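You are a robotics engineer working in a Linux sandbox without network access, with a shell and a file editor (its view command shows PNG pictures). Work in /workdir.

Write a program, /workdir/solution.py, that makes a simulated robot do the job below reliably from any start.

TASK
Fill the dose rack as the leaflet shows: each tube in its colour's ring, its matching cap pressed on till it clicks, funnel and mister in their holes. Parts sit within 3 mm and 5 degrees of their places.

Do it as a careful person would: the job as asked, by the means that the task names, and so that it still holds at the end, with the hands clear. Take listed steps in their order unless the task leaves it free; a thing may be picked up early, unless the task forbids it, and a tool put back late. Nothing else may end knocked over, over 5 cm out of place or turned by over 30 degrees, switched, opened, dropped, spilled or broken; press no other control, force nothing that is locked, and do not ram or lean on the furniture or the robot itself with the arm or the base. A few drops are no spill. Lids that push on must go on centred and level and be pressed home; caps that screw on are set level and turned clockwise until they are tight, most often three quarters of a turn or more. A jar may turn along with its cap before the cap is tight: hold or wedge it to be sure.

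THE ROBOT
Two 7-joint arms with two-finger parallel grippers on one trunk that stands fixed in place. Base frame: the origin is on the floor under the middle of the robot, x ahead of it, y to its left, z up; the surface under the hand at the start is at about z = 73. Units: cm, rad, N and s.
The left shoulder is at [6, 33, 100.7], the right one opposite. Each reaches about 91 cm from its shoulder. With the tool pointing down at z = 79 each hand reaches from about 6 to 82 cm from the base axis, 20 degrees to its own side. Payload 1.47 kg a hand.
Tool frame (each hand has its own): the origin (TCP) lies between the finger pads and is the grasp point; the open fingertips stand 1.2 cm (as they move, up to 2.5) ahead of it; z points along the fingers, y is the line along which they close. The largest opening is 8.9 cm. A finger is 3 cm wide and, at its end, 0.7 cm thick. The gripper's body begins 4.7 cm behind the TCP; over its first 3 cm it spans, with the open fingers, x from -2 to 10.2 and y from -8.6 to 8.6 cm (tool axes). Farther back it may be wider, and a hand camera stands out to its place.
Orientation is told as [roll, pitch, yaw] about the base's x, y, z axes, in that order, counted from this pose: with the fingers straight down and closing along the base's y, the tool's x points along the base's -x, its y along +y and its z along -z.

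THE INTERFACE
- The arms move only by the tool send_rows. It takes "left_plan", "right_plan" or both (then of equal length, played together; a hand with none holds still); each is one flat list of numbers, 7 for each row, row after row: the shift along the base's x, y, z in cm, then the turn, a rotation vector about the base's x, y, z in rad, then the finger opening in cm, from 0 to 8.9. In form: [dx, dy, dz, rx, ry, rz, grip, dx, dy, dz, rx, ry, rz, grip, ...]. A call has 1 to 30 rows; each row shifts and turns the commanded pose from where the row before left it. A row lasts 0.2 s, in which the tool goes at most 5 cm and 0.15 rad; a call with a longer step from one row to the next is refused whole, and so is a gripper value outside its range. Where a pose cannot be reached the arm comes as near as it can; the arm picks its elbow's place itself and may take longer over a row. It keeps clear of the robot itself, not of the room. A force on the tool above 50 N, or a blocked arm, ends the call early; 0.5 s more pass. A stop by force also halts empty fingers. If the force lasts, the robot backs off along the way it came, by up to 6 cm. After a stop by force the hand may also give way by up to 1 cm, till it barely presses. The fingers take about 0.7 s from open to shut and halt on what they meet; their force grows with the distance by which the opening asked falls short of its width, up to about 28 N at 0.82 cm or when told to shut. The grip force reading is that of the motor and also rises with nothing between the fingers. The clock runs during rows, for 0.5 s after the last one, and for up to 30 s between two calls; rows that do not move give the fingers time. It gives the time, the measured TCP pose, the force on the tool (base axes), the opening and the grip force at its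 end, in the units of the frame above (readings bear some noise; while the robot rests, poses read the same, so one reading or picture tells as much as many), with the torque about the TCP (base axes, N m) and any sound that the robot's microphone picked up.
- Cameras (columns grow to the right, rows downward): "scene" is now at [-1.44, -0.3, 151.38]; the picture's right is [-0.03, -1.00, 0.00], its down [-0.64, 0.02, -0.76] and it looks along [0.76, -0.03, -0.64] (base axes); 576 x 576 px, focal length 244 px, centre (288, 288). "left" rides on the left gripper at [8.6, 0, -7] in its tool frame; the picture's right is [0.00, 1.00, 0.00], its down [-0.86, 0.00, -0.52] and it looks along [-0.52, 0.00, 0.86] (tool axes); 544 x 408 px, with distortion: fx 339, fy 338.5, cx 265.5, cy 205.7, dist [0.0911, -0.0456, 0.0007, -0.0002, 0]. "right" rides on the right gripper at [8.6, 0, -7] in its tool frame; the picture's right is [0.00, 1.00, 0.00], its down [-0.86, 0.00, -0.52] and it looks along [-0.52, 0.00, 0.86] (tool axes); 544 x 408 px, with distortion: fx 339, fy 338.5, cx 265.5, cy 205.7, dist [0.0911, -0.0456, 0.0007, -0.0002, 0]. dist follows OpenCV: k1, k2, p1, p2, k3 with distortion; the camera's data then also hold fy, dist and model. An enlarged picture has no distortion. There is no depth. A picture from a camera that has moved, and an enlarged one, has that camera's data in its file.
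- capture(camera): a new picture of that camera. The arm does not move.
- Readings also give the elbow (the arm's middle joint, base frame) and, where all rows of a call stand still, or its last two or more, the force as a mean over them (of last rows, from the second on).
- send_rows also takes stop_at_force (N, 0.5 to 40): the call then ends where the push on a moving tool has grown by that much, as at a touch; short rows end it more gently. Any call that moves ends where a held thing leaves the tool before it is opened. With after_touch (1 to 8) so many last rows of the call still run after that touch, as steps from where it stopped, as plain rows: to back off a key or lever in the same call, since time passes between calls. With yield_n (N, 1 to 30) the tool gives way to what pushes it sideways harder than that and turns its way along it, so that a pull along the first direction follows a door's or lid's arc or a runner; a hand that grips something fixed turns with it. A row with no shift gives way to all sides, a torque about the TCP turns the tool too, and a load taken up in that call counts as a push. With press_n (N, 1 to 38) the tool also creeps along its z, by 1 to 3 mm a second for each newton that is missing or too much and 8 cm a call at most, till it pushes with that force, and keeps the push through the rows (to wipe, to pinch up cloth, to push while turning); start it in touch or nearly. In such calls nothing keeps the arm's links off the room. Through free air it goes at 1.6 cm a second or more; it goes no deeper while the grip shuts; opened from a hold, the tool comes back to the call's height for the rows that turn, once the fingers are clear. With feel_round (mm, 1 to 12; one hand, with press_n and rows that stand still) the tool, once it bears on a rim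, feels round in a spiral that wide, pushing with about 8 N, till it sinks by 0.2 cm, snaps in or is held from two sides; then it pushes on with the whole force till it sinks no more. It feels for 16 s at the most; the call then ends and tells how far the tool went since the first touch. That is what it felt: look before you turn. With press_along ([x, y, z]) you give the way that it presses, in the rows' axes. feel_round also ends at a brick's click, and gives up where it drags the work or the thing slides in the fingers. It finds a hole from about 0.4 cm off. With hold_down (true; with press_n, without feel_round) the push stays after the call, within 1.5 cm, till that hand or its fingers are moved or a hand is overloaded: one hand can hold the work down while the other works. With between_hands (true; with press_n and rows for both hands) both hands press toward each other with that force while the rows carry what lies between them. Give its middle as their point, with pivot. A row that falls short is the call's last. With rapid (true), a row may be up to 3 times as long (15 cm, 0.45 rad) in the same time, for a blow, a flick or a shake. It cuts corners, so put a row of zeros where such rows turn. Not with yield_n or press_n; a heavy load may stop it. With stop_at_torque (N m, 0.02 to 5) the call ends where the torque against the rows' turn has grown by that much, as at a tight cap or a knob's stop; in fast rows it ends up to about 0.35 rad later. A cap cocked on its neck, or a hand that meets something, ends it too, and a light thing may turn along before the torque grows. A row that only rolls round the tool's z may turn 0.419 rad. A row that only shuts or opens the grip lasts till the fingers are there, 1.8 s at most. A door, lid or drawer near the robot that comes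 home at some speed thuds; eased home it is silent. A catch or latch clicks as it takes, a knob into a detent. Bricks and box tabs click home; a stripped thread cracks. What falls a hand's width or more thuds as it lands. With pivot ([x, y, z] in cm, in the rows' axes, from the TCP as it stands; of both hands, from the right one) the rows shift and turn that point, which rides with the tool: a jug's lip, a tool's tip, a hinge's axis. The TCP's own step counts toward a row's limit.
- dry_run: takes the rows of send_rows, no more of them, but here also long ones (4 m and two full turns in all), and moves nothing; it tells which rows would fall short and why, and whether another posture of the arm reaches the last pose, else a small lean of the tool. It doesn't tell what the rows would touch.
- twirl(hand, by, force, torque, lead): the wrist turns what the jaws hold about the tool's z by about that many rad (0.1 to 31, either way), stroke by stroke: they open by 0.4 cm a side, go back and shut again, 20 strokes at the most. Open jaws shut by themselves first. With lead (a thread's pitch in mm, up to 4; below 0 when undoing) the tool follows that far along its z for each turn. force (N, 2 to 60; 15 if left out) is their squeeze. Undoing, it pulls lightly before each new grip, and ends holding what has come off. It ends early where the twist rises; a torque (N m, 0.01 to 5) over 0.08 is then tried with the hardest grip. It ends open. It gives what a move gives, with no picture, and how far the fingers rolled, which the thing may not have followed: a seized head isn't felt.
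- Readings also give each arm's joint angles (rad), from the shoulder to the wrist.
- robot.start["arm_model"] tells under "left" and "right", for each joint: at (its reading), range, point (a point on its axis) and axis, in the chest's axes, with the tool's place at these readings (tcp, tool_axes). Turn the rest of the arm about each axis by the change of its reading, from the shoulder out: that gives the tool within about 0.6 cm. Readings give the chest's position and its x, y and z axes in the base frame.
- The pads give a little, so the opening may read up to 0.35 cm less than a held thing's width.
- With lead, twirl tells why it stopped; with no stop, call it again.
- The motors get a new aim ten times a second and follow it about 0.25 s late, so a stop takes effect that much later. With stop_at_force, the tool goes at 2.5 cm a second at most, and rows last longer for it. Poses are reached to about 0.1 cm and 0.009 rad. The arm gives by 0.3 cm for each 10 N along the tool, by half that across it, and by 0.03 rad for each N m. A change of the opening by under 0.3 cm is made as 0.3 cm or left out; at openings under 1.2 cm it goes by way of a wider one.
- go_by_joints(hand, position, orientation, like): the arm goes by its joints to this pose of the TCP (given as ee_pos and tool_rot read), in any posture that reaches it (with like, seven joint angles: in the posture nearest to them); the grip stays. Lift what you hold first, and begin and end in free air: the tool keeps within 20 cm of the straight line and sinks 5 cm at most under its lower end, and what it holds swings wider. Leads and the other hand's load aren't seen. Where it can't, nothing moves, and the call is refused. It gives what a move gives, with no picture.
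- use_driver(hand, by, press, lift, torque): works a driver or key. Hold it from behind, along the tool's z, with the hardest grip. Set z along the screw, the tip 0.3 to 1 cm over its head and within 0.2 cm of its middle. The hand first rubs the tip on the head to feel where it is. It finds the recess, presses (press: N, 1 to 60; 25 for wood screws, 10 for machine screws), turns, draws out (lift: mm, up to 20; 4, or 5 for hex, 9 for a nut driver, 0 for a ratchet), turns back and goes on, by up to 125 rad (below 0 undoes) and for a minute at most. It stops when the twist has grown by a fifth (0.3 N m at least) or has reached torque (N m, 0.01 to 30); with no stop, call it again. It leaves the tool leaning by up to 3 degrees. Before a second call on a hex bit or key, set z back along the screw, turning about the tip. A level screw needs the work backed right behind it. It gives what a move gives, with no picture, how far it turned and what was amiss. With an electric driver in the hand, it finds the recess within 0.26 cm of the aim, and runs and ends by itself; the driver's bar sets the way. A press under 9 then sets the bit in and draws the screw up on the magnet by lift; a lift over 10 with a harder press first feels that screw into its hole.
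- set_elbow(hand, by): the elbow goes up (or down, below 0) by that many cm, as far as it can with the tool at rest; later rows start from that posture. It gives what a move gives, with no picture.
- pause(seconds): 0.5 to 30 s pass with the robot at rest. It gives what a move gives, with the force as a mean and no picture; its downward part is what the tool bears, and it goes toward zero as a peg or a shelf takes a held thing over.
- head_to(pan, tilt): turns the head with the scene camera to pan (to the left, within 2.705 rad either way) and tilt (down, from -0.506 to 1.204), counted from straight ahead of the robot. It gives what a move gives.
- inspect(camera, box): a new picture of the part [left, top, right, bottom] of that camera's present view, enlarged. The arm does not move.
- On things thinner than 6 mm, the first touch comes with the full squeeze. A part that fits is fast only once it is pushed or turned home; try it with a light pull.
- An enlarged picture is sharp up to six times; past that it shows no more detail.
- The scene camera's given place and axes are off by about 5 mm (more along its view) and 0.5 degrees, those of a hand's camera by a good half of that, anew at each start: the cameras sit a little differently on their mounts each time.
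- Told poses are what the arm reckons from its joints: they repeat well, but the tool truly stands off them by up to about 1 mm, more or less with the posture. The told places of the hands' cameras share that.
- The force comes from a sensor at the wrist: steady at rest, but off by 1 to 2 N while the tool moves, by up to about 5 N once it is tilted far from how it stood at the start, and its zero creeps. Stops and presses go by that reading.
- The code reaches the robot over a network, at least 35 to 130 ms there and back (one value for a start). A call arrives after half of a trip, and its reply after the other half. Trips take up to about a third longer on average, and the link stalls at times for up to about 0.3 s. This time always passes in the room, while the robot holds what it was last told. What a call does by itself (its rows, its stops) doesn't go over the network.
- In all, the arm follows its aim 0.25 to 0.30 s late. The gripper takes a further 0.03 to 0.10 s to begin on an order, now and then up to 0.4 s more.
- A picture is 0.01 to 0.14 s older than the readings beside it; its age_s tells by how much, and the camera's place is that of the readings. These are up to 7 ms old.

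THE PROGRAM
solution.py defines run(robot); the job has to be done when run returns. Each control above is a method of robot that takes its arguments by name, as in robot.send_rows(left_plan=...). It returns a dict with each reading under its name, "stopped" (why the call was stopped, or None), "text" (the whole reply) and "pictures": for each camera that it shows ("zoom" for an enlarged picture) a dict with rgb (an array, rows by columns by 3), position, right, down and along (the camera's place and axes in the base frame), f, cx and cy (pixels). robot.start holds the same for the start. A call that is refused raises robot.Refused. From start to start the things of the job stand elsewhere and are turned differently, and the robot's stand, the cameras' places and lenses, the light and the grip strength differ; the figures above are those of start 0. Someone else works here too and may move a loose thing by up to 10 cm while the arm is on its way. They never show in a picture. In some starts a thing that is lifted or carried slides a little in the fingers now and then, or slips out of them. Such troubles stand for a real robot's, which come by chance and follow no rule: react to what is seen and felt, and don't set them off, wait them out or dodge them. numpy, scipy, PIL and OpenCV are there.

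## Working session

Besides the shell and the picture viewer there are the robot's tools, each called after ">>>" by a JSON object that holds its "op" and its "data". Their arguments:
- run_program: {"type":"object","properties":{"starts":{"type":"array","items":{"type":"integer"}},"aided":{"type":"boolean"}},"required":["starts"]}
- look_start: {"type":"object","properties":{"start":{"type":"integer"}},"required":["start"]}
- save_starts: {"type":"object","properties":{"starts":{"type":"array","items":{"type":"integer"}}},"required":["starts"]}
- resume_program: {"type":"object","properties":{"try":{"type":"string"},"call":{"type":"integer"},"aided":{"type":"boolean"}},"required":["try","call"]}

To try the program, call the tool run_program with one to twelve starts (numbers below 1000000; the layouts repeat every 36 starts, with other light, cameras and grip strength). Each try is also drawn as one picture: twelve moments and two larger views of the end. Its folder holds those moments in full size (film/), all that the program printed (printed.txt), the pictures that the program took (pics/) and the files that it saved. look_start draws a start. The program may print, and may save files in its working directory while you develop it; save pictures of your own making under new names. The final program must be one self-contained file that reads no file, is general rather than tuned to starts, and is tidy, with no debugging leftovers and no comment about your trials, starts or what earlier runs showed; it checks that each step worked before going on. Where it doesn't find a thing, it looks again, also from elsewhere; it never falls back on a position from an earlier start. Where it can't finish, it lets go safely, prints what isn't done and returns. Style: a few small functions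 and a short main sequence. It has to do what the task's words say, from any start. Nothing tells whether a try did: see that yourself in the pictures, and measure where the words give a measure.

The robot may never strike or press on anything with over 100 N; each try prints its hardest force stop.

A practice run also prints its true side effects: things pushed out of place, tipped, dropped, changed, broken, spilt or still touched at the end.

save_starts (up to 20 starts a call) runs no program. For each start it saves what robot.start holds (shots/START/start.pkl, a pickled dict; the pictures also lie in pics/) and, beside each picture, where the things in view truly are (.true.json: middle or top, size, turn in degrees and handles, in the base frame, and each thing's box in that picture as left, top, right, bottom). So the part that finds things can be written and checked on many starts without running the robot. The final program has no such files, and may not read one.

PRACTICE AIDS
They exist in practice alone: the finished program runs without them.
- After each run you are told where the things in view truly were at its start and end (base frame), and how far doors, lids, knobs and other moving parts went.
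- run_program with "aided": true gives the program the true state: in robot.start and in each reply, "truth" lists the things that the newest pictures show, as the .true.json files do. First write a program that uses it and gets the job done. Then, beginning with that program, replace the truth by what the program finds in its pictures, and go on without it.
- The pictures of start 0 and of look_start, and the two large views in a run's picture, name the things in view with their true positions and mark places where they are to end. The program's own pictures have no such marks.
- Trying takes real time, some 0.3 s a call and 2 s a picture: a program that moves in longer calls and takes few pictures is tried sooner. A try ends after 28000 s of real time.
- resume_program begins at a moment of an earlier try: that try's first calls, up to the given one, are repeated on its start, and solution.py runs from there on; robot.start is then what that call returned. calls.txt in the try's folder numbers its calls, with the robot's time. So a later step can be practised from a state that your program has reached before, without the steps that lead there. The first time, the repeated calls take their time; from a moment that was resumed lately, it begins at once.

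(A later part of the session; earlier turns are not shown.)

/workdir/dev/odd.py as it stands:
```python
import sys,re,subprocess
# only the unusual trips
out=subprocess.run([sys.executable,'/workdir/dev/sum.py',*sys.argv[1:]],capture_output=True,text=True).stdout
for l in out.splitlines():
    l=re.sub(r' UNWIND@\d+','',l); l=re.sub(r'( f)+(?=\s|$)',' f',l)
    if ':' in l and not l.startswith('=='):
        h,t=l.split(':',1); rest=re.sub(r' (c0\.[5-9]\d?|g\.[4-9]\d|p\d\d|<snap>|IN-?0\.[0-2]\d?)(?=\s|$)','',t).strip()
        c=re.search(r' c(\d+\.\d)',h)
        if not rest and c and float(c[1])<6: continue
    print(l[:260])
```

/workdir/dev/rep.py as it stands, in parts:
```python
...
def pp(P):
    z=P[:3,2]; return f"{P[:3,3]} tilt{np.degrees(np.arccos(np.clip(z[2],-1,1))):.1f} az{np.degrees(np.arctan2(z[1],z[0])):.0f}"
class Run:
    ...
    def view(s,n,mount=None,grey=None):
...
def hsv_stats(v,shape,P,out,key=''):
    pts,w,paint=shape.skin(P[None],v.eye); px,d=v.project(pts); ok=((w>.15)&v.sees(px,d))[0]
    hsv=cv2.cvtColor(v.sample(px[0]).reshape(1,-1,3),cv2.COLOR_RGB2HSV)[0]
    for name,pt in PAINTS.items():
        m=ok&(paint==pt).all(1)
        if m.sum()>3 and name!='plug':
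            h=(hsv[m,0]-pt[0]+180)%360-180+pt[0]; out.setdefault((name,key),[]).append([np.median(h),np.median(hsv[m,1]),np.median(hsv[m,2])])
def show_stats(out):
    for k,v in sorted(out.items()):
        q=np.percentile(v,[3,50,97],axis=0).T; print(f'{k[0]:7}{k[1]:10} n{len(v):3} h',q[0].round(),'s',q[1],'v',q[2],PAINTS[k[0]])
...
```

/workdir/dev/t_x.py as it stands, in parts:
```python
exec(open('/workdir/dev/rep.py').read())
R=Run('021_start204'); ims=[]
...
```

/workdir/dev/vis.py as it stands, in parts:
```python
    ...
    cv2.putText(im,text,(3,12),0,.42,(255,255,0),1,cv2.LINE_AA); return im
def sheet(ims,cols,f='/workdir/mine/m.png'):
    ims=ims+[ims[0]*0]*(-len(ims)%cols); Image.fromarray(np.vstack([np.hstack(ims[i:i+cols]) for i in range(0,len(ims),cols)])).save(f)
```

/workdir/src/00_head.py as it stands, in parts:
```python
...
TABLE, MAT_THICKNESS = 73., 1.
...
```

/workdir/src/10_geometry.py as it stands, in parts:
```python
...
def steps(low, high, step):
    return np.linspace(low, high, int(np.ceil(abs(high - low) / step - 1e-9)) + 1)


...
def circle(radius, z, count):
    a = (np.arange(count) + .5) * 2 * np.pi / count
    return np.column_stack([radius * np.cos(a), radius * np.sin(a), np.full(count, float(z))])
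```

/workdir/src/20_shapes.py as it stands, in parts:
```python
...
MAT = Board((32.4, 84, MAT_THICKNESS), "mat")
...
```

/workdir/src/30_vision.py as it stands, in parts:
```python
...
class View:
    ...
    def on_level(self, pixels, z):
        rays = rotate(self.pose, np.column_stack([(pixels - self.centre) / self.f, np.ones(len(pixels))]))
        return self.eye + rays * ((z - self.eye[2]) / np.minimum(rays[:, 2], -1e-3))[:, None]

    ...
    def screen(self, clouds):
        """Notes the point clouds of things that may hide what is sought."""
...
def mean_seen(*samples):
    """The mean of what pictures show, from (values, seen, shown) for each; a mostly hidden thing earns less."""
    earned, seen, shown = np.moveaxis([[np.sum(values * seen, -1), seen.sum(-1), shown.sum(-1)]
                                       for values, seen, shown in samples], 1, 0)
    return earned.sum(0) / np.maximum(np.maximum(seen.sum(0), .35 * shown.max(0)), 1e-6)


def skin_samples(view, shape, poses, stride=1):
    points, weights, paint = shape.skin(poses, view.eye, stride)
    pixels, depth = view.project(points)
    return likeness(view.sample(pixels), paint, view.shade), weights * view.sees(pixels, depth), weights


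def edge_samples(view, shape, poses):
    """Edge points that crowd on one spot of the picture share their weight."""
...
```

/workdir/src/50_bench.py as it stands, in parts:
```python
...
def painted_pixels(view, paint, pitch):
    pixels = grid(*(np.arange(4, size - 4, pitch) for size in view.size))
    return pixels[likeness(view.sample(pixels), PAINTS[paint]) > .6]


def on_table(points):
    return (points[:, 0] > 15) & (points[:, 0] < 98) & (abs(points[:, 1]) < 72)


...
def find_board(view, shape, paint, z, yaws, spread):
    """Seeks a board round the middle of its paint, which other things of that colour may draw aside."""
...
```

```bash
cd /workdir; cat src/50_bench.py; python dev/odd.py 024
```

```text
# ---------------------------------------------------------------- the bench

def painted_pixels(view, paint, pitch):
    pixels = grid(*(np.arange(4, size - 4, pitch) for size in view.size))
    return pixels[likeness(view.sample(pixels), PAINTS[paint]) > .6]


def on_table(points):
    return (points[:, 0] > 15) & (points[:, 0] < 98) & (abs(points[:, 1]) < 72)


def margin_within(board, pose, points):
    return np.min(board.half - abs(apply(np.linalg.inv(pose), points)[..., :2]), -1)


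def distance(shape, a, b):
    """The most by which a point of a shape's axis differs between two poses."""
    ends = [[0, 0, 0], 2 * shape.middle]
    return np.linalg.norm(apply(a, ends) - apply(b, ends), axis=-1).max(-1)


def find_board(view, shape, paint, z, yaws, spread):
    """Seeks a board round the middle of its paint, which other things of that colour may draw aside."""
    points = view.on_level(painted_pixels(view, paint, 6), z)
    points = points[on_table(points)]
    if not len(points):
        return None, 0
    spots = np.median(points, 0) + grid(*(steps(-r, r, 1) for r in 6 + shape.half / 3), [0])
    poses = frame(spots[:, None], turn(np.outer(yaws, UP))).reshape(-1, 4, 4)
    return best_fit([view], shape, promising(view, shape, poses, 20), spread)


class Bench:
    """What is known of the things on the table."""

    def __init__(self):
        self.parts = all_parts()
        self.rack = self.mat = self.leaflet = None

    def known(self):
        return [part for part in self.parts.values() if part.pose is not None]

    def left_over(self, stages):
        return [self.parts[name] for stage in stages for name in stage if not self.parts[name].placed]

    def clouds(self, *without):
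        fixed = [apply(pose, shape.hull) for pose, shape in ((self.rack, RACK), (self.leaflet, LEAFLET))
                 if pose is not None and shape not in without]
        return fixed + [part.cloud for part in self.known() if part not in without]

    def level(self, points):
        ground = TABLE + MAT_THICKNESS * (margin_within(MAT, self.mat, points) > 0)
        return np.where(margin_within(RACK, self.rack, points) > 0, self.rack[2, 3], ground)

    def open_ground(self, points):
        """Whether points lie over the table and not in or behind the leaflet."""
        _, across, ahead = apply(np.linalg.inv(self.leaflet), points).T
        return on_table(points) & ((abs(across) > LEAFLET.half[1]) | (ahead > 2))

    def set_rack(self, pose):
        self.rack = pose
        for part in self.parts.values():
            if part.placed:
                part.pose = self.seat(part)

    def clear_of_leaflet(self, points):
        along, across, ahead = np.moveaxis(apply(np.linalg.inv(self.leaflet), points), -1, 0)
        return ((abs(across) > LEAFLET.half[1] + 3) | (along > LEAFLET.half[0] + 3) | (ahead > 2)).all()

    def sidestep(self, points):
        """A shift that draws a thing out from under the leaflet's edge, if it lies there."""
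        _, across, ahead = apply(np.linalg.inv(self.leaflet), points).T
        caught = ((abs(across) < LEAFLET.half[1] + 1) & (ahead < 0)).any()
        return caught * (UP + np.sign(across.mean()) * self.leaflet[:3, 1])

    def pending(self, stage):
        """The parts of one of the leaflet's stages that can be worked on now."""
        return [part for part in self.left_over([stage]) if part.pose is not None and part.trips < MOST_TRIPS
                and (self.tube_of(part) is None or self.tube_of(part).placed)]

    def tube_of(self, part):
        return self.parts[part.name.replace("cap", "tube")] if part.is_cap else None

    def seat(self, part):
        return self.rack @ part.slot

    def forget(self, parts):
        for part in parts:
            part.pose, part.placed, part.searches = None, False, 0

    def rack_in(self, view, doubt):
        """The rack's pose by one picture, within about so many cm of where it was, and how well it agrees."""
        view.screen(self.clouds(RACK) + view.fingers)
        ticks = steps(-doubt, doubt, 1) if doubt >= 1 else [0]
        poses = fit([view], RACK, shifted(self.rack, grid(ticks, ticks, [0])),
                    doubt * np.array([1, 1, .5, .02, .02, .05]))
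        shares = agreement(view, RACK, poses)
        return poses[np.argmax(shares)], shares.max()

    def find_rack(self, view):
        view.screen([])
        pose, match = find_board(view, RACK, "walnut", TABLE + MAT_THICKNESS + RACK_HEIGHT,
                                 np.arange(72) * np.pi / 36, [2, 2, .3, .03, .03, .2])
        if match > .1:
            self.set_rack(pose)
        return match > .1 and self.track_rack(view, 1)

    def track_rack(self, view, doubt):
        pose, share = self.rack_in(view, doubt)
        if share > .55 and np.linalg.norm(apply(pose, RACK.hull) - apply(self.rack, RACK.hull), axis=1).max() > .4:
            self.set_rack(pose)
        return share > .55

    def find_mat(self, view):
        view.screen([])
        self.mat, match = find_board(view, MAT, "mat", TABLE + MAT_THICKNESS, steps(-.12, .12, .03),
                                     [2, 2, .01, 1e-4, 1e-4, .05])
        return match > .2

    def find_leaflet(self, view):
        """Finds the leaflet, which leans back behind the mat, in a picture rid of its print and shading."""
        view.screen(self.clouds(LEAFLET))
        plain = copy(view)
        plain.rgb = np.minimum(cv2.morphologyEx(view.rgb, cv2.MORPH_CLOSE, np.ones((5, 5))), 1.4)
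        leaning = self.mat @ frame([27, 0, 12.2], turn([0, -np.pi / 3, 0]))
        poses = shifted(leaning, grid(steps(-4, 5, .5), steps(-20, 20, .5), [0]))
        self.leaflet = best_fit([plain], LEAFLET, promising(plain, LEAFLET, poses, 30), [2, 2, .01, .001, .001, .1])[0]

    def guesses(self, view, part):
        """Likely poses of a part anywhere in a picture, however it may rest."""
        scale = view.f / (view.eye[2] - TABLE) * .7
        pixels = painted_pixels(view, part.paint, .6 * scale)
        if part.is_grey:
            pixels = pixels[view.stands_out(pixels, scale)]
        if part.paint == "metal":
            pixels = pixels[self.open_ground(view.on_level(pixels, TABLE)) & view.sees(pixels, 999)]
        for tilt in part.tilts:
            rests = part.rests(tilt, 16)
            marks = apply(rests, [part.mark * UP])
            spots = view.on_level(pixels, marks[0, 0, 2] + self.rack[2, 3])
            for _ in range(2):
                spots = view.on_level(pixels, marks[0, 0, 2] + np.maximum(self.level(spots), self.mat[2, 3]))
            spots = view.on_level(pixels, marks[0, 0, 2] + self.level(spots))
            spots = spots[self.open_ground(spots) & view.sees(*view.project(spots))]
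            on_rack = margin_within(RACK, self.rack, spots) > -1.5
            for some, keep in ((spots[~on_rack], 6), (spots[on_rack], 3)):
                yield promising(view, part.shape, shifted(rests[:, None], some - marks).reshape(-1, 4, 4), keep)

    def settled(self, part, pose):
        """The nearest pose in which a part rests flat on the ground."""
        axis, centre = pose[:3, 2], apply(pose, part.shape.middle)
        tilt = min(part.tilts, key=lambda tilt: abs(tilt - angle_between(axis, UP)))
        spot = frame([*centre[:2], self.level(centre)], turn(np.arctan2(axis[1], axis[0]) * UP))
        return spot @ part.rests(tilt, 1)[0]

    def clashes(self, part, poses):
        """Whether the part would be inside another one, or in the table, at these poses."""
        clouds = apply(poses, part.shape.hull[::3])
        inside = sum(other.shape.contains(apply(np.linalg.inv(other.pose), clouds))
                     for other in self.known() if other is not part) + np.zeros(clouds.shape[:2])
        return (inside.mean(1) > .03) | (clouds[..., 2].min(1) < TABLE - .4)

    def refit(self, views, part, poses):
        """The best fit near these poses: flat on the ground, unless the pictures say otherwise."""
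        poses = fit(views, part.shape, poses, part.unrest)
        matches = score(views, part.shape, poses)[0] * ~self.clashes(part, poses)
        loose, loose_match = poses[np.argmax(matches)], matches.max()
        flat, match = best_fit(views, part.shape, self.settled(part, loose)[None], [.7, .7, .03, .003, .003, .1])
        cloud = apply(flat, part.shape.hull)
        possible = np.mean(self.level(cloud) > cloud[:, 2] + .3) < .02 and not self.clashes(part, flat[None])[0]
        return (flat, match) if possible and match > .87 * loose_match else (loose, loose_match)

    def find_part(self, views, part):
        """The pose that best explains the pictures, on the table or fallen into its own place.

        The ring of its own colour counts as a blind spot, since it may pass for the part.
        """
        rings = [apply(self.rack, circle(2.1, 0, 40) + [*centre, 0])
                 for colour, centre in RINGS.items() if colour == part.paint]
        for view in views:
            view.screen(self.clouds(part) + view.fingers + [(ring + view.eye) / 2 for ring in rings])
        poses = np.vstack([poses for view in views for poses in self.guesses(view, part)])
        loose = self.refit(views, part, poses) if len(poses) else (None, 0)
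        seated = best_fit(views, part.shape, self.seat(part)[None], [.05, .05, .05, .005, .005, .005])
        return seated if seated[1] > .9 * loose[1] else loose

    def find_parts(self, views, parts, thresholds):
        """Finds the plainest first, so that it is known what hides the rest."""
        for least in thresholds:
            for part in parts:
                if part.pose is None:
                    pose, match = self.find_part(views, part)
                    if match > least:
                        part.pose = pose
                        part.placed = not part.is_cap and distance(part.shape, pose, self.seat(part)) < .3
        for part in parts:
            part.searches += part.pose is None

    def confirm(self, view, part):
        """Measures a part by a close view; False if it or something near it is not where it was."""
        view.screen(self.clouds(part) + view.fingers)
        poses = shifted(part.pose, grid([-.7, 0, .7], [-.7, 0, .7], [0]))
        pose, match = self.refit([view], part, poses)
        gone = [part]
        if match > (.55 if part.is_grey else .35):
            part.pose = pose
            gone = self.gone(view)
        self.forget(gone)
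        return not gone

    def gone(self, view):
        """The parts that a picture should show where they were, and does not."""
        result = []
        for part in self.known():
            if not (part.placed and part.is_cap) and view.inside(view.project(part.centre)[0]):
                view.screen(self.clouds(part) + view.fingers)
                pose = fit([view], part.shape, part.pose[None], np.multiply(part.unrest, .4), reaches=(.5, .2, .1))
                match, sight = score([view], part.shape, pose)
                least = .3 if part.is_grey and not part.placed else .08
                if sight[0] > .6 and (match[0] < least or distance(part.shape, pose[0], part.pose) > 1.2):
                    result.append(part)
        return result


== 024_start253
 cal [54.85 -6.72 77.03] tilt2.0 az173 misfit 2.09  cal [54.83 -6.74 77.01] tilt1.9 az173 misfit 1.67  LEAFLET-MOVED [90.95  9.61 86.2 ] ti f f(mister 3 0.55) f f(mister 3 0.55) f
164 t321 white cap right c2.7 beta-0 [ 51.6 -22.2 73.9]: c0.95 FETCH-FAIL f
281 t518 blue tube right c1.4 beta10 [ 77.5 -26.4 73.9 ]: c0.86 g.69 g.58/SLID0.73 IN0.07
415 t747 mister left c12.7 beta105 [82.0 37.1 74.0] tilt90.0 az-2 stop [42.8 19.7 74.0] tilt90.0 az-120: c0.79 g.75 setdown
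431 t783 mister left c7.6 beta-50 [42.8 19.8 74.0] tilt90.0 az-120 stop [41. 16.5 73. ]: c0.74 g.66 setdown
447 t821 mister right c0.9 beta-0 [40.9 16.5 73. ]: c0.78 g.56 g.17/SLID0.26 IN-0.02
483 t883 ('none', []):
end 483 883 1355
== 024_start255
 cal [56.56 -2.4  77.53] tilt0.1 az-143 misfit 0.95  f
260 t483 pink cap right c3.2 beta-10 [ 48.8 -30.3 73.9]: c0.88 FETCH-FAIL f
356 t641 mister left c0.9 beta-0 [61.4 44.1 73. ]: c0.75 g.38 g.44 IN-0.06
393 t712 ('none', []):
end 393 712 1126
== 024_start257
 cal [56.56  2.49 77.51] tilt0.0 az158 misfit 0.31  f
41 t74 white tube left c0.0 beta-0 [63.2 35.0 73.9]: c0.93 g.71 g.68/SLID0.74 IN0.05
93 t202 purple tube right c12.7 beta105 [ 77.5 -17.1 74.7] tilt90.0 az-4 stop [32.9 3.6 74.7] tilt90.0 az-60: c0.86 g.93 setdown
109 t242 purple tube right c5.9 beta-50 [32.9 3.6 74.7] tilt90.0 az-60 stop [35. 0. 73.]: c0.89 g.55 setdown
224 t454 pink tube left c0.2 beta10 [72.1 11.6 73.9]: c0.92 g.35/SLID0.74 TOUCHED@233 g.36/SLID0.79 TOUCHED@238 g.35/SLID0.50 TOUCHED@243 g.38/SLID0.56 TOUCHED@247 setdown GONE scene ['pink tube'] f
262 t527 pink tube left c6.7 beta-90 [76.9 9.5 75.7] tilt90.1 az154 stop [31.3 -2.1 74.7] tilt90.0 az30: c0.8 g.46/SLID0.59 setdown
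278 t566 pink tube left c3.8 beta-40 [31.4 -2.1 74.7] tilt90.0 az30: c0.84 g.56/SLID0.64 g.48/SLID0.57 STRAYED@288 g.52 g.51 feel IN0.28
303 t615 blue tube right c7.5 beta105 [ 78.3 -22.9 74.7] tilt90.0 az-2 stop [32.9 3.6 74.7] tilt90.0 az-60: c0.86 g.85 setdown
453 t885 mister left c0.9 beta-0 [63.6 42.5 73.9]: c0.67 g.47 g.36 IN-0.01
491 t958 ('none', []):
end 491 958 1434
== 024_start258
 cal [55.84  6.84 77.52] tilt0.0 az39 misfit 0.69 
end 32 55 68
== 024_start265
 cal [61.47 -7.52 77.54] tilt0.2 az51 misfit 0.9  f
92 t190 blue tube right c3.0 beta10 [ 76.8 -27.4 73.9] stop [39.5 -4.5 73. ]: c0.9 g.77 setdown
108 t232 orange tube right c11.5 beta115 [ 83.4 -27.1 74.7] tilt90.1 az2 stop [ 41.6 -23.1 74.7] tilt90.0 az150: c0.79 g.90 setdown
125 t273 orange tube left c5.0 beta-40 [ 41.7 -23.1 74.7] tilt90.0 az150: c0.83 g.57/SLID0.65 g.62/SLID0.69 feel INSERT-FAIL2.48 g.60/SLID0.72 STRAYED@141 g.73 g.69 IN-0.0
425 t801 ('none', []):
end 425 801 1242
== 024_start272
 cal [56.47  2.53 77.53] tilt0.1 az-29 misfit 0.4  f
211 t411 blue tube right c7.9 beta105 [ 77.7 -22.2 74.7] tilt89.9 az0 stop [32.9 3.6 74.7] tilt90.0 az-60: c0.75 g.78 setdown
263 t522 red tube right c11.3 beta105 [ 78.0 -15.5 74.7] tilt90.0 az0 stop [32.9 3.6 74.7] tilt90.0 az-60: c0.85 g.92 setdown
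384 t742 mister left c0.3 beta-107 [76.9 34.0 74.0] tilt90.0 az0 stop [76.9 35.5 74.0] tilt90.0 az0: c0.79 p6 f
404 t786 mister left c11.6 beta105 [77.0 34.8 74.0] tilt90.1 az0 stop [33.1 -3.2 74.0] tilt90.0 az60: c0.77 g.67 setdown
421 t825 mister left c7.4 beta-50 [33.1 -3.2 74.0] tilt90.0 az60 stop [35. 0. 73.]: c0.9 g.61 setdown
476 t938 ('none', []):
end 476 938 1383
== 024_start273
 cal [ 50.01 -14.11  77.06] tilt2.1 az-178 misfit 0.67  f
75 t165 purple tube right c8.2 beta105 [ 79.3 -40.3 74.7] tilt89.9 az-2 stop [28.3 32.1 74.7] tilt90.0 az-30: c0.8 g.80 setdown
363 t661 mister left c7.2 beta-50 [67.0 29.8 74.0] tilt90.0 az93 stop [38. 7.5 73. ]: c0.71 g.68 setdown
419 t770 ('none', []):
end 419 770 1255
== 024_start277
 cal [56.52  2.47 77.51] tilt0.1 az80 misfit 0.96  f
244 t464 blue tube right c2.1 beta-107 [ 77.7 -13.8 74.7] tilt90.0 az4 stop [ 77.8 -15.3 74.7] tilt90.0 az4: c0.71 p6 f
265 t513 blue tube right c0.6 beta-113 [ 77.9 -14.8 74.7] tilt90.0 az4 stop [ 78.0 -16.3 74.7] tilt90.0 az4: c0.77 p6 f
285 t559 blue tube right c10.7 beta105 [ 78.1 -16.4 74.7] tilt90.0 az4 stop [32.9 3.6 74.7] tilt90.0 az-60: c0.67 g.79 setdown
302 t599 blue tube right c6.5 beta-40 [32.9 3.6 74.7] tilt90.0 az-60: c0.6 g.66 g.38 IN0.07
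344 t687 blue cap left c3.2 beta-10 [49.6 39.0 73.9]: c0.87 g.67 g.64 feel <snap> p16 IN-0.11
439 t854 ('none', []):
end 439 854 1320
== 024_start280
 cal [59.43  0.82 77.54] tilt0.1 az30 misfit 0.55  f
41 t72 white tube left c0.2 beta10 [75.0 46.5 74.0]: c0.93 STOP@47(the held thing left the tool; the commanded pose is now the ) TRAVELFAIL@47 setdown f
61 t134 white tube left c6.7 beta-105 [76.3 44.9 75.7] tilt90.0 az-50 stop [35.9 -3.6 74.7] tilt90.0 az60: c0.92 g.95 setdown
78 t180 white tube left c3.6 beta-40 [35.8 -3.6 74.7] tilt90.0 az60: c0.85 STOP@84(the held thing left the tool; the commanded pose is now the ) TRAVELFAIL@84 setdown f
132 t286 purple tube right c8.4 beta115 [ 83.0 -12.3 74.7] tilt89.9 az2 stop [40.1 -3.6 74.7] tilt90.0 az120: c0.79 g.88 setdown
166 t367 green tube left c0.0 beta-0 [66.0 39.1 73.9]: c0.85 STOP@172(the held thing left the tool; the commanded pose is now the ) TRAVELFAIL@172 setdown f
301 t588 blue tube right c8.0 beta115 [ 83.7 -19.7 74.7] tilt89.9 az2 stop [35.9 3.6 74.7] tilt90.0 az-60: c0.72 g.81 setdown
456 t863 mister left c9.7 beta90 [68.5 50.3 74.0] tilt90.1 az87 stop [36.1 -3.2 74.0] tilt90.0 az60: c0.83 g.69 setdown
473 t902 mister left c7.0 beta-50 [36.1 -3.2 74.0] tilt90.0 az60 stop [38. 0. 73.]: c0.88 g.60 setdown
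527 t1009 ('none', []):
end 527 1009 1457
== 024_start285
 cal [ 45.74 -10.47  77.07] tilt5.3 az177 misfit 0.52  f
75 t157 purple tube right c8.0 beta105 [ 78.1 -21.2 74.7] tilt90.0 az0 stop [28.3 18.6 74.7] tilt90.0 az-30: c0.74 g.81 setdown
361 t675 mister left c1.0 beta-0 [69.0 41.3 72.9]: c0.75 g.38 g.44 IN0.02
398 t744 ('none', []):
end 398 744 1160
```

```bash
cd /workdir; cat dev/rep.py; cat dev/sh.sh; ls runs/024_start258/pics; cat src/30_vision.py; grep -n "MAT\b" src/*.py
```

```text
exec(open('/workdir/dev/vis.py').read())
import pickle,re,os
np.set_printoptions(precision=2,suppress=True,linewidth=200)
def pp(P):
    z=P[:3,2]; return f"{P[:3,3]} tilt{np.degrees(np.arccos(np.clip(z[2],-1,1))):.1f} az{np.degrees(np.arctan2(z[1],z[0])):.0f}"
class Run:
    def __init__(s,name):
        s.dir=glob.glob(f'/workdir/runs/{name}*')[0] if not os.path.isdir('/workdir/runs/'+name) else '/workdir/runs/'+name
        d=pickle.load(open(s.dir+'/replies.pkl','rb')); s.start,s.log=d[:2]; s.snap=d[2] if len(d)>2 else None
        s.files={int(os.path.basename(f).split('_')[0]):f for f in glob.glob(s.dir+'/pics/*zoom.png')}
        s.num={}; k=0
        zs=sorted(s.files); 
        for i,(name,kw,rep) in enumerate(s.log):
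            if name=='inspect' and k<len(zs): s.num[i+1]=zs[k]; k+=1
    def pic(s,n):
        name,kw,rep=s.log[n-1]; p=dict(rep['pictures']['zoom']); p['rgb']=np.array(Image.open(s.files[s.num[n]]).convert('RGB')); return p
    def readings(s,n):
        r=dict(s.start)
        for name,kw,rep in s.log[:n]:
            if isinstance(rep,dict) and name not in('dry_run',): r.update({k:v for k,v in rep.items() if k!='pictures'})
        return r
    def arm(s,n,side=None): return Arm(None,s.readings(n),side or s.log[n-1][1]['camera'])
    def view(s,n,mount=None,grey=None):
        cam=s.log[n-1][1]['camera']; p=s.pic(n)
        if cam=='scene':
            t=[s.pic(n-2),s.pic(n-1),p]; p={**t[0],'rgb':np.hstack([x['rgb'] for x in t])}
        sn=s.snap[n] if s.snap else s.cams[cam]
        v=View(cam,p,sn['mount'] if mount is None else mount,sn['grey'] if grey is None else grey)
        if cam!='scene':
            a=s.arm(n); v.shade=.4; v.tool=a.pose; v.fingers=[apply(a.pose,finger_points(a.opening,fingertip(a.opening),.25))]
        return v
    def bench(s,n):
        sn=s.snap[n]; b=Bench(); b.rack,b.mat,b.leaflet=sn['rack'],sn['mat'],sn['leaflet']
        for k,(pose,placed) in sn['parts'].items(): b.parts[k].pose,b.parts[k].placed=pose,placed
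        return b
class Stop(BaseException): pass
class Replay:
    class Refused(Exception): pass
    def __init__(s,run,upto): s.R,s.n,s.upto,s.start=run,0,upto,run.start
    def __getattr__(s,name):
        def call(**kw):
            s.n+=1
            if s.n>s.upto: raise Stop()
            nm,k,rep=s.R.log[s.n-1]; assert nm==name,(s.n,nm,name)
            if isinstance(rep,str): raise s.Refused(rep)
            return {**rep,'pictures':{'zoom':s.R.pic(s.n)}} if name=='inspect' else rep
        return call
def hsv_stats(v,shape,P,out,key=''):
    pts,w,paint=shape.skin(P[None],v.eye); px,d=v.project(pts); ok=((w>.15)&v.sees(px,d))[0]
    hsv=cv2.cvtColor(v.sample(px[0]).reshape(1,-1,3),cv2.COLOR_RGB2HSV)[0]
    for name,pt in PAINTS.items():
        m=ok&(paint==pt).all(1)
        if m.sum()>3 and name!='plug':
            h=(hsv[m,0]-pt[0]+180)%360-180+pt[0]; out.setdefault((name,key),[]).append([np.median(h),np.median(hsv[m,1]),np.median(hsv[m,2])])
def show_stats(out):
    for k,v in sorted(out.items()):
        q=np.percentile(v,[3,50,97],axis=0).T; print(f'{k[0]:7}{k[1]:10} n{len(v):3} h',q[0].round(),'s',q[1],'v',q[2],PAINTS[k[0]])
def held_prior(R,n):
    v=R.view(n); name,grip,take,leave=R.snap[n]['trip']; b=R.bench(n); return v,b,b.parts[name],v.tool@np.linalg.inv(grip)
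def gamma(v):
    import copy; v=copy.copy(v); v.rgb=np.clip(v.rgb,0,9)**.7*1.1; return v
def looks(R,a=0,b=1e9): return [n for n in sorted(R.snap) if a<=n<=b and R.snap[n]['camera']!='scene' and R.arm(n).opening<8.5]
show () 
{ 
    awk -v a=$2 -v b=$3 '{n=substr($1,2)+0} n>=a&&n<=b' runs/$1/log.txt | cut -c1-${4:-250}
}
000_left.json
000_left.png
000_right.json
000_right.png
000_scene.json
000_scene.png
006_zoom.json
006_zoom.png
007_zoom.json
007_zoom.png
008_zoom.json
008_zoom.png
010_zoom.json
010_zoom.png
011_zoom.json
011_zoom.png
012_zoom.json
012_zoom.png
016_zoom.json
016_zoom.png
020_zoom.json
020_zoom.png
023_zoom.json
023_zoom.png
028_zoom.json
028_zoom.png
032_zoom.json
032_zoom.png
035_zoom.json
035_zoom.png
# ---------------------------------------------------------------- vision

def ramp(value, low, high, soft):
    return np.clip(np.minimum(value - low, high - value) / soft + 1, 0, 1)


def likeness(rgb, paint, shade=1):
    """How well colours match paints, from 0 to 1. Shade may dim, pale or warm them."""
    hue, slack, least_sat, most_sat, least, most = np.moveaxis(np.asarray(paint, np.float32), -1, 0)
    best = 0
    for light in [1, np.float32(GLOW)][:1 + (shade < .5)]:
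        hsv = cv2.cvtColor((rgb / light).reshape(1, -1, 3), cv2.COLOR_RGB2HSV).reshape(rgb.shape)
        best = np.maximum(best, ramp((hsv[..., 0] - hue + 180) % 360 - 180, -slack, slack, 7)
                          * ramp(hsv[..., 1], least_sat * min(shade + .25, 1), most_sat, .12)
                          * ramp(hsv[..., 2], least * shade, most, .25 * shade))
    return best


class View:
    """An undistorted picture with its camera's pose and colours corrected."""

    def __init__(self, camera, picture, mount, grey):
        self.camera, self.fingers, self.shade = camera, [], 1
        axes = np.column_stack([picture[key] for key in ("right", "down", "along")])
        self.told = frame(picture["position"], Rotation.from_matrix(axes).as_matrix())
        self.pose = self.told @ mount
        self.f, self.centre = picture["f"], np.array([picture["cx"], picture["cy"]]) - .5
        self.rgb = cv2.GaussianBlur((picture["rgb"] / grey).astype(np.float32), (0, 0), .6)
        self.size = np.array(self.rgb.shape[1::-1])
        self.depths = np.full(self.size[::-1] // 4 + 1, np.inf, np.float32)

    @property
    def eye(self):
        return self.pose[:3, 3]

    def project(self, points):
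        local = (points - self.eye) @ self.pose[:3, :3]
        depth = np.maximum(local[..., 2], .1)
        return local[..., :2] * (self.f / depth)[..., None] + self.centre, depth

    def on_level(self, pixels, z):
        rays = rotate(self.pose, np.column_stack([(pixels - self.centre) / self.f, np.ones(len(pixels))]))
        return self.eye + rays * ((z - self.eye[2]) / np.minimum(rays[:, 2], -1e-3))[:, None]

    def sample(self, pixels, image=None):
        image = self.rgb if image is None else image
        count = pixels.size // 2
        where = np.resize(pixels.astype(np.float32), (count // 512 + 1, 512, 2))
        values = cv2.remap(image, where, None, cv2.INTER_LINEAR, borderMode=cv2.BORDER_REPLICATE)
        return values.reshape(where.size // 2, -1)[:count].reshape(pixels.shape[:-1] + image.shape[2:])

    def inside(self, pixels):
        return ((pixels > 3) & (pixels < self.size - 4)).all(-1)

    def screen(self, clouds):
        """Notes the point clouds of things that may hide what is sought."""
        self.depths[:] = np.inf
        for cloud in clouds:
            pixels, depth = self.project(cloud)
            keep = self.inside(pixels) & (depth > 2)
            if keep.any():
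                layer = np.full_like(self.depths, np.inf)
                np.minimum.at(layer, tuple((pixels[keep] // 4).astype(int).T[::-1]), depth[keep])
                width = int(.07 * self.f / np.median(depth[keep]) + .9) * 2 + 1
                self.depths = np.minimum(self.depths, cv2.erode(layer, np.ones((width, width))))

    def sees(self, pixels, depth):
        u, v = np.moveaxis(np.clip(pixels, 0, self.size - 1).astype(int) // 4, -1, 0)
        return self.inside(pixels) & (depth < self.depths[v, u] + .9)

    def busy(self, width):
        """The strongest colour step within so many pixels of each pixel, from 0 to 1."""
        size = (int(width) * 2 + 1,) * 2
        rise = np.hypot(*(np.linalg.norm(cv2.Sobel(self.rgb, -1, d, 1 - d), axis=2) for d in (0, 1)))
        return cv2.blur(cv2.dilate(rise / (rise + .4), np.ones(size)), size)

    def stands_out(self, pixels, scale):
        """Whether pixels lie on or by something unlike its surroundings; scale is pixels per cm."""
        small = cv2.convertScaleAbs(cv2.resize(self.rgb, None, fx=.25, fy=.25, interpolation=cv2.INTER_AREA), alpha=100)
        odd = cv2.absdiff(small, cv2.medianBlur(small, int(1.5 * scale) * 2 + 1)).max(2)
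        return self.sample(pixels / 4, cv2.dilate(odd, np.ones((int(.3 * scale) * 2 + 1,) * 2))) > 22


@dataclass
class Matches:
    """Where the edges of a shape were met in a picture, for each of several poses."""
    points: np.ndarray
    normals: np.ndarray
    offsets: np.ndarray
    quality: np.ndarray
    shown: np.ndarray
    seen: np.ndarray
    slack: np.ndarray

    @property
    def merit(self):
        return self.quality / (1 + (self.offsets / self.slack) ** 4)


def match_edges(view, shape, poses, reach):
    """Seeks across each edge, about `reach` cm either way, for a step that leaves its paint."""
    points, along, shown, paint = shape.edges(poses, view.eye)
    pixels, depth = view.project(points)
    tangents = unit(view.project(points + .01 * along)[0] - pixels)
    normals = tangents[..., ::-1] * [-1, 1]
    slack = np.maximum(reach * view.f / depth, 1.5)
    pitch = np.maximum(slack / 8, .8)
    taps = np.arange(-11, 12) * pitch[..., None]
    lines = pixels[..., None, :] + taps[..., None] * normals[..., None, :]
    aside = 1.5 * (pitch[..., None] * tangents)[..., None, :]
    ahead, behind = view.sample(lines + aside), view.sample(lines - aside)
    rgb = (ahead + behind + view.sample(lines)) / 3
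    rise = np.linalg.norm(rgb[..., 2:, :] - rgb[..., :-2, :], axis=-1)
    before, here, after = rise[..., 1:-3], rise[..., 2:-2], rise[..., 3:-1]
    askew = np.linalg.norm(ahead - behind, axis=-1)[..., 3:-3]
    painted = likeness(rgb, paint[:, None], view.shade)
    quality = (here ** 2 / (here ** 2 + askew ** 2 + (.05 * view.shade) ** 2) * (here >= np.maximum(before, after))
               * np.maximum(painted[..., 1:-5], painted[..., :-6])
               * (1 - .4 * painted[..., 6:] * (paint[:, 1:2] < 90)))
    offsets = taps[..., 3:-3] + pitch[..., None] * np.clip(
        (after - before) / np.maximum(4 * here - 2 * before - 2 * after, 1e-6), -.5, .5)
    best = np.argmax(quality / (1 + (offsets / slack[..., None]) ** 2), -1)[..., None]
    offsets, quality = (np.take_along_axis(v, best, -1)[..., 0] for v in (offsets, quality))
    seen = shown & view.sees(pixels, depth)
    return Matches(points, normals, offsets, quality * seen, shown, seen, slack)


def slopes_of(view, found, pivots):
    """How the matched edges move across themselves, in pixels, with a twist about the pivots."""
    pixels = view.project(found.points)[0]
    slopes = np.stack([np.sum((view.project(found.points + d)[0] - pixels) * found.normals, -1)
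                       for d in np.eye(3) * .01], -1) / .01
    return np.concatenate([slopes, np.cross(found.points - pivots, slopes)], -1)


def fit(views, shape, poses, spread, axes=np.eye(3), reaches=(.9, .5, .3, .15, .08)):
    """Draws poses onto the edges in pictures. Spread: the likely shift and turn along the axes."""
    basis = np.kron(np.eye(2), axes) * spread
    moved = np.zeros((len(poses), 6, 1))
    for reach in reaches:
        pivots = apply(poses, [shape.middle])
        found = [match_edges(view, shape, poses, reach) for view in views]
        slopes = np.hstack([slopes_of(view, f, pivots) for view, f in zip(views, found)]) @ basis
        offsets, quality, slack = (np.hstack(v)[..., None]
                                   for v in zip(*((f.offsets, f.quality, f.slack) for f in found)))
        misses = offsets
        for scale in (1, .5, .33):
            pull = np.swapaxes(slopes * quality / ((scale * slack) ** 2 + misses ** 2), 1, 2)
            step = np.linalg.solve(pull @ slopes + np.eye(6), pull @ offsets - moved)
            misses = offsets - slopes @ step
        moved += step
        poses = nudged(poses, step[..., 0] @ basis.T, pivots[:, 0])
    return poses


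def mean_seen(*samples):
    """The mean of what pictures show, from (values, seen, shown) for each; a mostly hidden thing earns less."""
    earned, seen, shown = np.moveaxis([[np.sum(values * seen, -1), seen.sum(-1), shown.sum(-1)]
                                       for values, seen, shown in samples], 1, 0)
    return earned.sum(0) / np.maximum(np.maximum(seen.sum(0), .35 * shown.max(0)), 1e-6)


def skin_samples(view, shape, poses, stride=1):
    points, weights, paint = shape.skin(poses, view.eye, stride)
    pixels, depth = view.project(points)
    return likeness(view.sample(pixels), paint, view.shade), weights * view.sees(pixels, depth), weights


def edge_samples(view, shape, poses):
    """Edge points that crowd on one spot of the picture share their weight."""
    found = match_edges(view, shape, poses, .08)
    crowds = [cKDTree(pixels[shown]).query_ball_point(pixels, .2 * view.f / depth, return_length=True)
              for pixels, depth, shown in zip(*view.project(found.points), found.shown)]
    weights = 1 / np.maximum(crowds, 1)
    return found.merit, found.seen * weights, found.shown * weights


def score(views, shape, poses):
    """How well poses explain pictures (0 to 1), and the most of a thing that any of them has in sight."""
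    edges = [edge_samples(view, shape, poses) for view in views]
    skins = [skin_samples(view, shape, poses) for view in views]
    sights = [[seen.sum(-1) / np.maximum(shown.sum(-1), 3) for _, seen, shown in some] for some in (edges, skins)]
    return mean_seen(*edges) * mean_seen(*skins), np.min(sights, 0).max(0)


def agreement(view, shape, poses):
    """The share of the edges in sight that lie where they should; a half if none is in sight."""
    found = match_edges(view, shape, poses, .08)
    return (found.merit.sum(-1) + 2) / (found.seen.sum(-1) + 4)


def outline_score(view, shape, poses, busy):
    points, _, shown, _ = shape.edges(poses, view.eye, 5)
    pixels, depth = view.project(points)
    return mean_seen((view.sample(pixels, busy), shown & view.sees(pixels, depth), shown))


def chunks(poses):
    return np.array_split(poses, len(poses) // 1000 + 1)


def promising(view, shape, poses, keep):
    """A few distinct poses out of many, by a rough comparison with a picture."""
    if len(poses) <= keep:
        return poses
    skin = np.concatenate([mean_seen(skin_samples(view, shape, some, 3)) for some in chunks(poses)])
    order = np.argsort(-skin)[:max(min(np.sum(skin > .7 * skin.max()), 20000), 500)]
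    poses = poses[order]
    busy = view.busy(.15 * view.f / np.median(view.project(poses[:, :3, 3])[1]))
    rough = skin[order] * np.concatenate([outline_score(view, shape, some, busy) for some in chunks(poses)]) ** 2
    places, chosen = apply(poses, shape.hull[[0, -1]]), []
    for _ in range(keep):
        chosen.append(np.argmax(rough))
        rough *= np.minimum(np.linalg.norm(places - places[chosen[-1]], axis=-1).max(1) / 2, 1) ** .2
    return poses[chosen]


def best_fit(views, shape, poses, spread, axes=np.eye(3)):
    poses = fit(views, shape, poses, spread, axes)
    scores = score(views, shape, poses)[0]
    return poses[np.argmax(scores)], scores.max()


src/20_shapes.py:164:MAT = Board((32.4, 84, MAT_THICKNESS), "mat")
src/50_bench.py:52:        ground = TABLE + MAT_THICKNESS * (margin_within(MAT, self.mat, points) > 0)
src/50_bench.py:116:        self.mat, match = find_board(view, MAT, "mat", TABLE + MAT_THICKNESS, steps(-.12, .12, .03),
src/60_plan.py:11:        ground = TABLE + MAT_THICKNESS * (margin_within(MAT, bench.mat, places) > -.3)
src/60_plan.py:94:    flat = abs(margin_within(MAT, bench.mat, spots)) > 5.5
```

```bash
cd /workdir; grep -h "] mat " runs/02[2-4]*/log.txt | cut -c1-70 | awk '{print $5,$6,$7,$8}' | sort | uniq -c | sort -k2 | head -5; grep -c "mat False" runs/0*/log.txt | grep -v ":0"; sed -n 130,170p src/20_shapes.py; grep -n "PAINTS" -A22 src/00_head.py src/20_shapes.py | head -60; cat > /tmp/t.py <<'E'
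exec(open('/workdir/dev/rep.py').read())
R=Run('024_start258')
print(sorted(R.snap))
for n in (7,11):
    v=R.view(n); v.screen([])
    pts=v.on_level(painted_pixels(v,'mat',6),74); pts=pts[on_table(pts)]
    print(len(pts),np.median(pts,0))
    P,m=find_board(v,MAT,'mat',TABLE+MAT_THICKNESS,steps(-.12,.12,.03),[2,2,.01,1e-4,1e-4,.05]); print(pp(P),m)
    e=edge_samples(v,MAT,P[None]); s=skin_samples(v,MAT,P[None]); print(mean_seen(e),mean_seen(s))
    out={}; hsv_stats(v,MAT,P,out); show_stats(out)
im=(np.clip(v.rgb,0,1.6)/1.6*255).astype(np.uint8).copy()
for p in painted_pixels(v,'mat',6): cv2.circle(im,tuple(int(x) for x in p),1,(255,0,0),-1)
Image.fromarray(im).resize((im.shape[1]*3//4,im.shape[0]*3//4)).save('mine/m.png')
E
python /tmp/t.py
```

```text
      1 False [65.65 8.7 74.
      1 False [66.1 1.84 73.99]
      1 True [ 59.72 -11.4
      1 True [ 60.51 -12.21
      1 True [ 60.71 -12.49
runs/024_start258/log.txt:2
            face = face[np.linalg.norm(face[:, :2] - centre, axis=1) > 2.6]
        self.edge_table = np.array(edges)
        self.skin_table = np.array(skin + [[*point, *PAINTS[paint]] for point in face])

    @staticmethod
    def round_edge(centre, radius, sense, paint):
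        return [[*(radius * way + [*centre, 0]), *(sense * np.cross(UP, way)), *PAINTS[paint]]
                for way in circle(1, 0, 23)]

    def edges(self, poses, eye, stride=1):
        table = self.edge_table[::stride]
        shown = np.ones((len(poses), len(table)), bool)
        return apply(poses, table[:, :3]), rotate(poses, table[:, 3:6]), shown, table[:, 6:]

    def skin(self, poses, eye, stride=1):
        table = self.skin_table[::stride]
        return apply(poses, table[:, :3]), np.ones((len(poses), len(table))), table[:, 3:]


def tube_shape(colour):
    return Lathe((0, 0, None), (1.8, 0, None), (1.8, .8, "beans"), (1.8, 4.3, colour),
                 (1.8, 8.1, "glass"), (0, 8.1), rim=8.4)


def cap_shape(colour):
    return Lathe((0, 0, "plug"), (1.57, 0, None), (1.57, .72, colour), (1.94, .72, colour),
                 (1.94, 1.92, colour), (1.82, 2.03, colour), (.44, 2.03, "black"), (0, 2.03))


FUNNEL = Lathe((0, 0, None), (1.1, 0, "metal"), (1.35, 0, "mirror"), (1.35, 2.55, "mirror"), (2.8, 4.6, "metal"),
               (2.8, 5.67, "metal"), (2.56, 5.67, None), (2.56, 4.6, "metal"), (1.1, 2.55, None), (0, 2.55))
MISTER = Lathe((0, 0, "amber"), (1.08, 0, "amber"), (1.08, 5, "amber"), (.8, 5.15, "black"),
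               (.8, 6.35, "black"), (.59, 6.35, "black"), (.59, 7.52, "black"), (0, 7.52))
RACK = Board((12.4, 30, RACK_HEIGHT), "walnut", RINGS.items(), PLAIN_HOLES.values())
MAT = Board((32.4, 84, MAT_THICKNESS), "mat")
MAT_STUDS = np.vstack([circle(r, 1.3, 24) + [.5, y, 0] for r in (1, 2) for y in (-37.5, 37.5)])
LEAFLET = Board((29.7, 42, .6), "paper")


src/00_head.py:50:PAINTS = {
src/00_head.py-51-    "red": (3, 7, .5, 1, .5, 9), "orange": (23, 4, .56, 1, .85, 9),
src/00_head.py-52-    "yellow": (46, 5, .56, 1, .6, 9), "green": (116, 20, .33, 1, .35, 9),
src/00_head.py-53-    "blue": (224, 12, .35, 1, .4, 9), "purple": (278, 16, .33, 1, .35, 9),
src/00_head.py-54-    "pink": (346, 10, .26, .52, .65, 9), "white": (0, 180, 0, .2, .95, 9),
src/00_head.py-55-    "amber": (22, 5, .4, 1, .35, 1.3), "black": (0, 180, 0, .45, 0, .6),
src/00_head.py-56-    "beans": (0, 180, 0, 1, 0, .55), "plug": (0, 180, 0, 1, 0, .55), "glass": (0, 180, 0, 1, 0, 9),
src/00_head.py-57-    "metal": (0, 180, 0, .3, .3, 9),
src/00_head.py-58-    "mirror": (0, 180, 0, .5, .3, 9), "walnut": (19, 5, .42, .75, .4, 1.1),
src/00_head.py-59-    "mat": (33, 4, .33, .55, .6, 9), "paper": (0, 180, 0, .2, 1.25, 9),
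src/00_head.py-60-}
src/00_head.py-61-HAND_SHADE, GLOW = .4, (1.11, 1, .86)
src/00_head.py-62-
src/00_head.py-63-
--
src/20_shapes.py:45:        return [[band, *self.at(band, (i + .5) / count), i * 2.4, least, *PAINTS[paint]] for i in range(count)]
src/20_shapes.py-46-
src/20_shapes.py-47-    def edge_rows(self, band, paints):
src/20_shapes.py-48-        """Rows of band, radius, height, azimuth (none on a flank), sense, twin band and paint."""
src/20_shapes.py-49-        rows, paint = [], paints[band]
src/20_shapes.py-50-        for end, sense in ((0, 1), (1, -1)):
src/20_shapes.py-51-            radius, height = self.at(band, end)
src/20_shapes.py-52-            twin = band - sense
src/20_shapes.py-53-            twin = twin if 0 <= twin < len(paints) and paints[twin] == paint != "metal" else -1
src/20_shapes.py-54-            count = int(radius * 20)
src/20_shapes.py-55-            rows += [[band, radius, height, (i + .5) * 2 * np.pi / count, sense, twin] for i in range(count)]
src/20_shapes.py-56-            count = int(self.length(band) * 3) if self.normals[band, 0] > 0 else 0
src/20_shapes.py-57-            rows += [[band, *self.at(band, (i + .5) / count), np.nan, sense, -1] for i in range(count)]
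src/20_shapes.py:58:        return [[*row, *PAINTS[paint]] for row in rows]
src/20_shapes.py-59-
src/20_shapes.py-60-    def facing(self, poses, eye):
src/20_shapes.py-61-        """The poses spun so that the eye is on their x side, and its x and z there."""
src/20_shapes.py-62-        x, y, z = np.einsum("nji,nj->in", poses[:, :3, :3], eye - poses[:, :3, 3])
src/20_shapes.py-63-        spun = poses @ frame(rotation=turn(np.outer(np.arctan2(y, x), UP)))
src/20_shapes.py-64-        return spun, np.hypot(x, y)[:, None], z[:, None]
src/20_shapes.py-65-
src/20_shapes.py-66-    def exposed(self, points, band, x, z):
src/20_shapes.py-67-        """Whether no other part of the solid lies between these points and the eye."""
src/20_shapes.py-68-        px, py, pz = np.moveaxis(points, -1, 0)
src/20_shapes.py-69-
src/20_shapes.py-70-        def gap(t):
src/20_shapes.py-71-            return np.hypot(px + t * (x - px), py * (1 - t))
src/20_shapes.py-72-
src/20_shapes.py-73-        top = np.argmax(self.z)
src/20_shapes.py-74-        t = (py ** 2 - px * (x - px)) / ((x - px) ** 2 + py ** 2 + 1e-9)
src/20_shapes.py-75-        free = (t < 0) | (gap(t) > np.interp(pz + t * (z - pz), self.z[:top + 1], self.r[:top + 1], 0, 0) - .03)
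src/20_shapes.py-76-        for radius, height in zip(self.r[1:top + 1], self.z[1:top + 1]):
src/20_shapes.py-77-            t = (height - pz) / (z - pz + 1e-9)
src/20_shapes.py-78-            free &= (t < 1e-4) | (t > 1) | (gap(t) > radius - .03)
src/20_shapes.py-79-        through_mouth = (t > -1e-4) & (gap(t) < self.r[top + 1] + .01)
src/20_shapes.py-80-        return np.where(band > top, through_mouth, free)
--
src/20_shapes.py:120:        edges = [[*point, *unit(b - a), *PAINTS[paint]] for a, b in zip(corners, corners[1:])
src/20_shapes.py-121-                 for point in np.linspace(a, b, 26)[1:-1]]
src/20_shapes.py-122-        face = grid(np.linspace(-x, x, 11)[1:-1], np.linspace(-y, y, 11)[1:-1], [0])
src/20_shapes.py-123-        skin = []
src/20_shapes.py-124-        for *centre, radius in holes:
src/20_shapes.py-125-            edges += self.round_edge(centre, radius, -1, paint)
src/20_shapes.py-126-            face = face[np.linalg.norm(face[:, :2] - centre, axis=1) > radius + .7]
src/20_shapes.py-127-        for colour, centre in rings:
[7, 11, 14, 17, 20, 24, 27, 30]
3501 [65.58 -1.73 74.  ]
[66.1   1.84 73.99] tilt0.0 az44 0.16479114698603847
[0.23] [0.71]
mat               n  1 h [34. 34. 34.] s [0.43 0.43 0.43] v [1.2 1.2 1.2] (33, 4, 0.33, 0.55, 0.6, 9)
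3567 [65.61 -5.54 74.  ]
[65.12  2.23 74.  ] tilt0.0 az-34 0.2988446154352674
[0.43] [0.69]
mat               n  1 h [33. 33. 33.] s [0.43 0.43 0.43] v [1.19 1.19 1.19] (33, 4, 0.33, 0.55, 0.6, 9)
```

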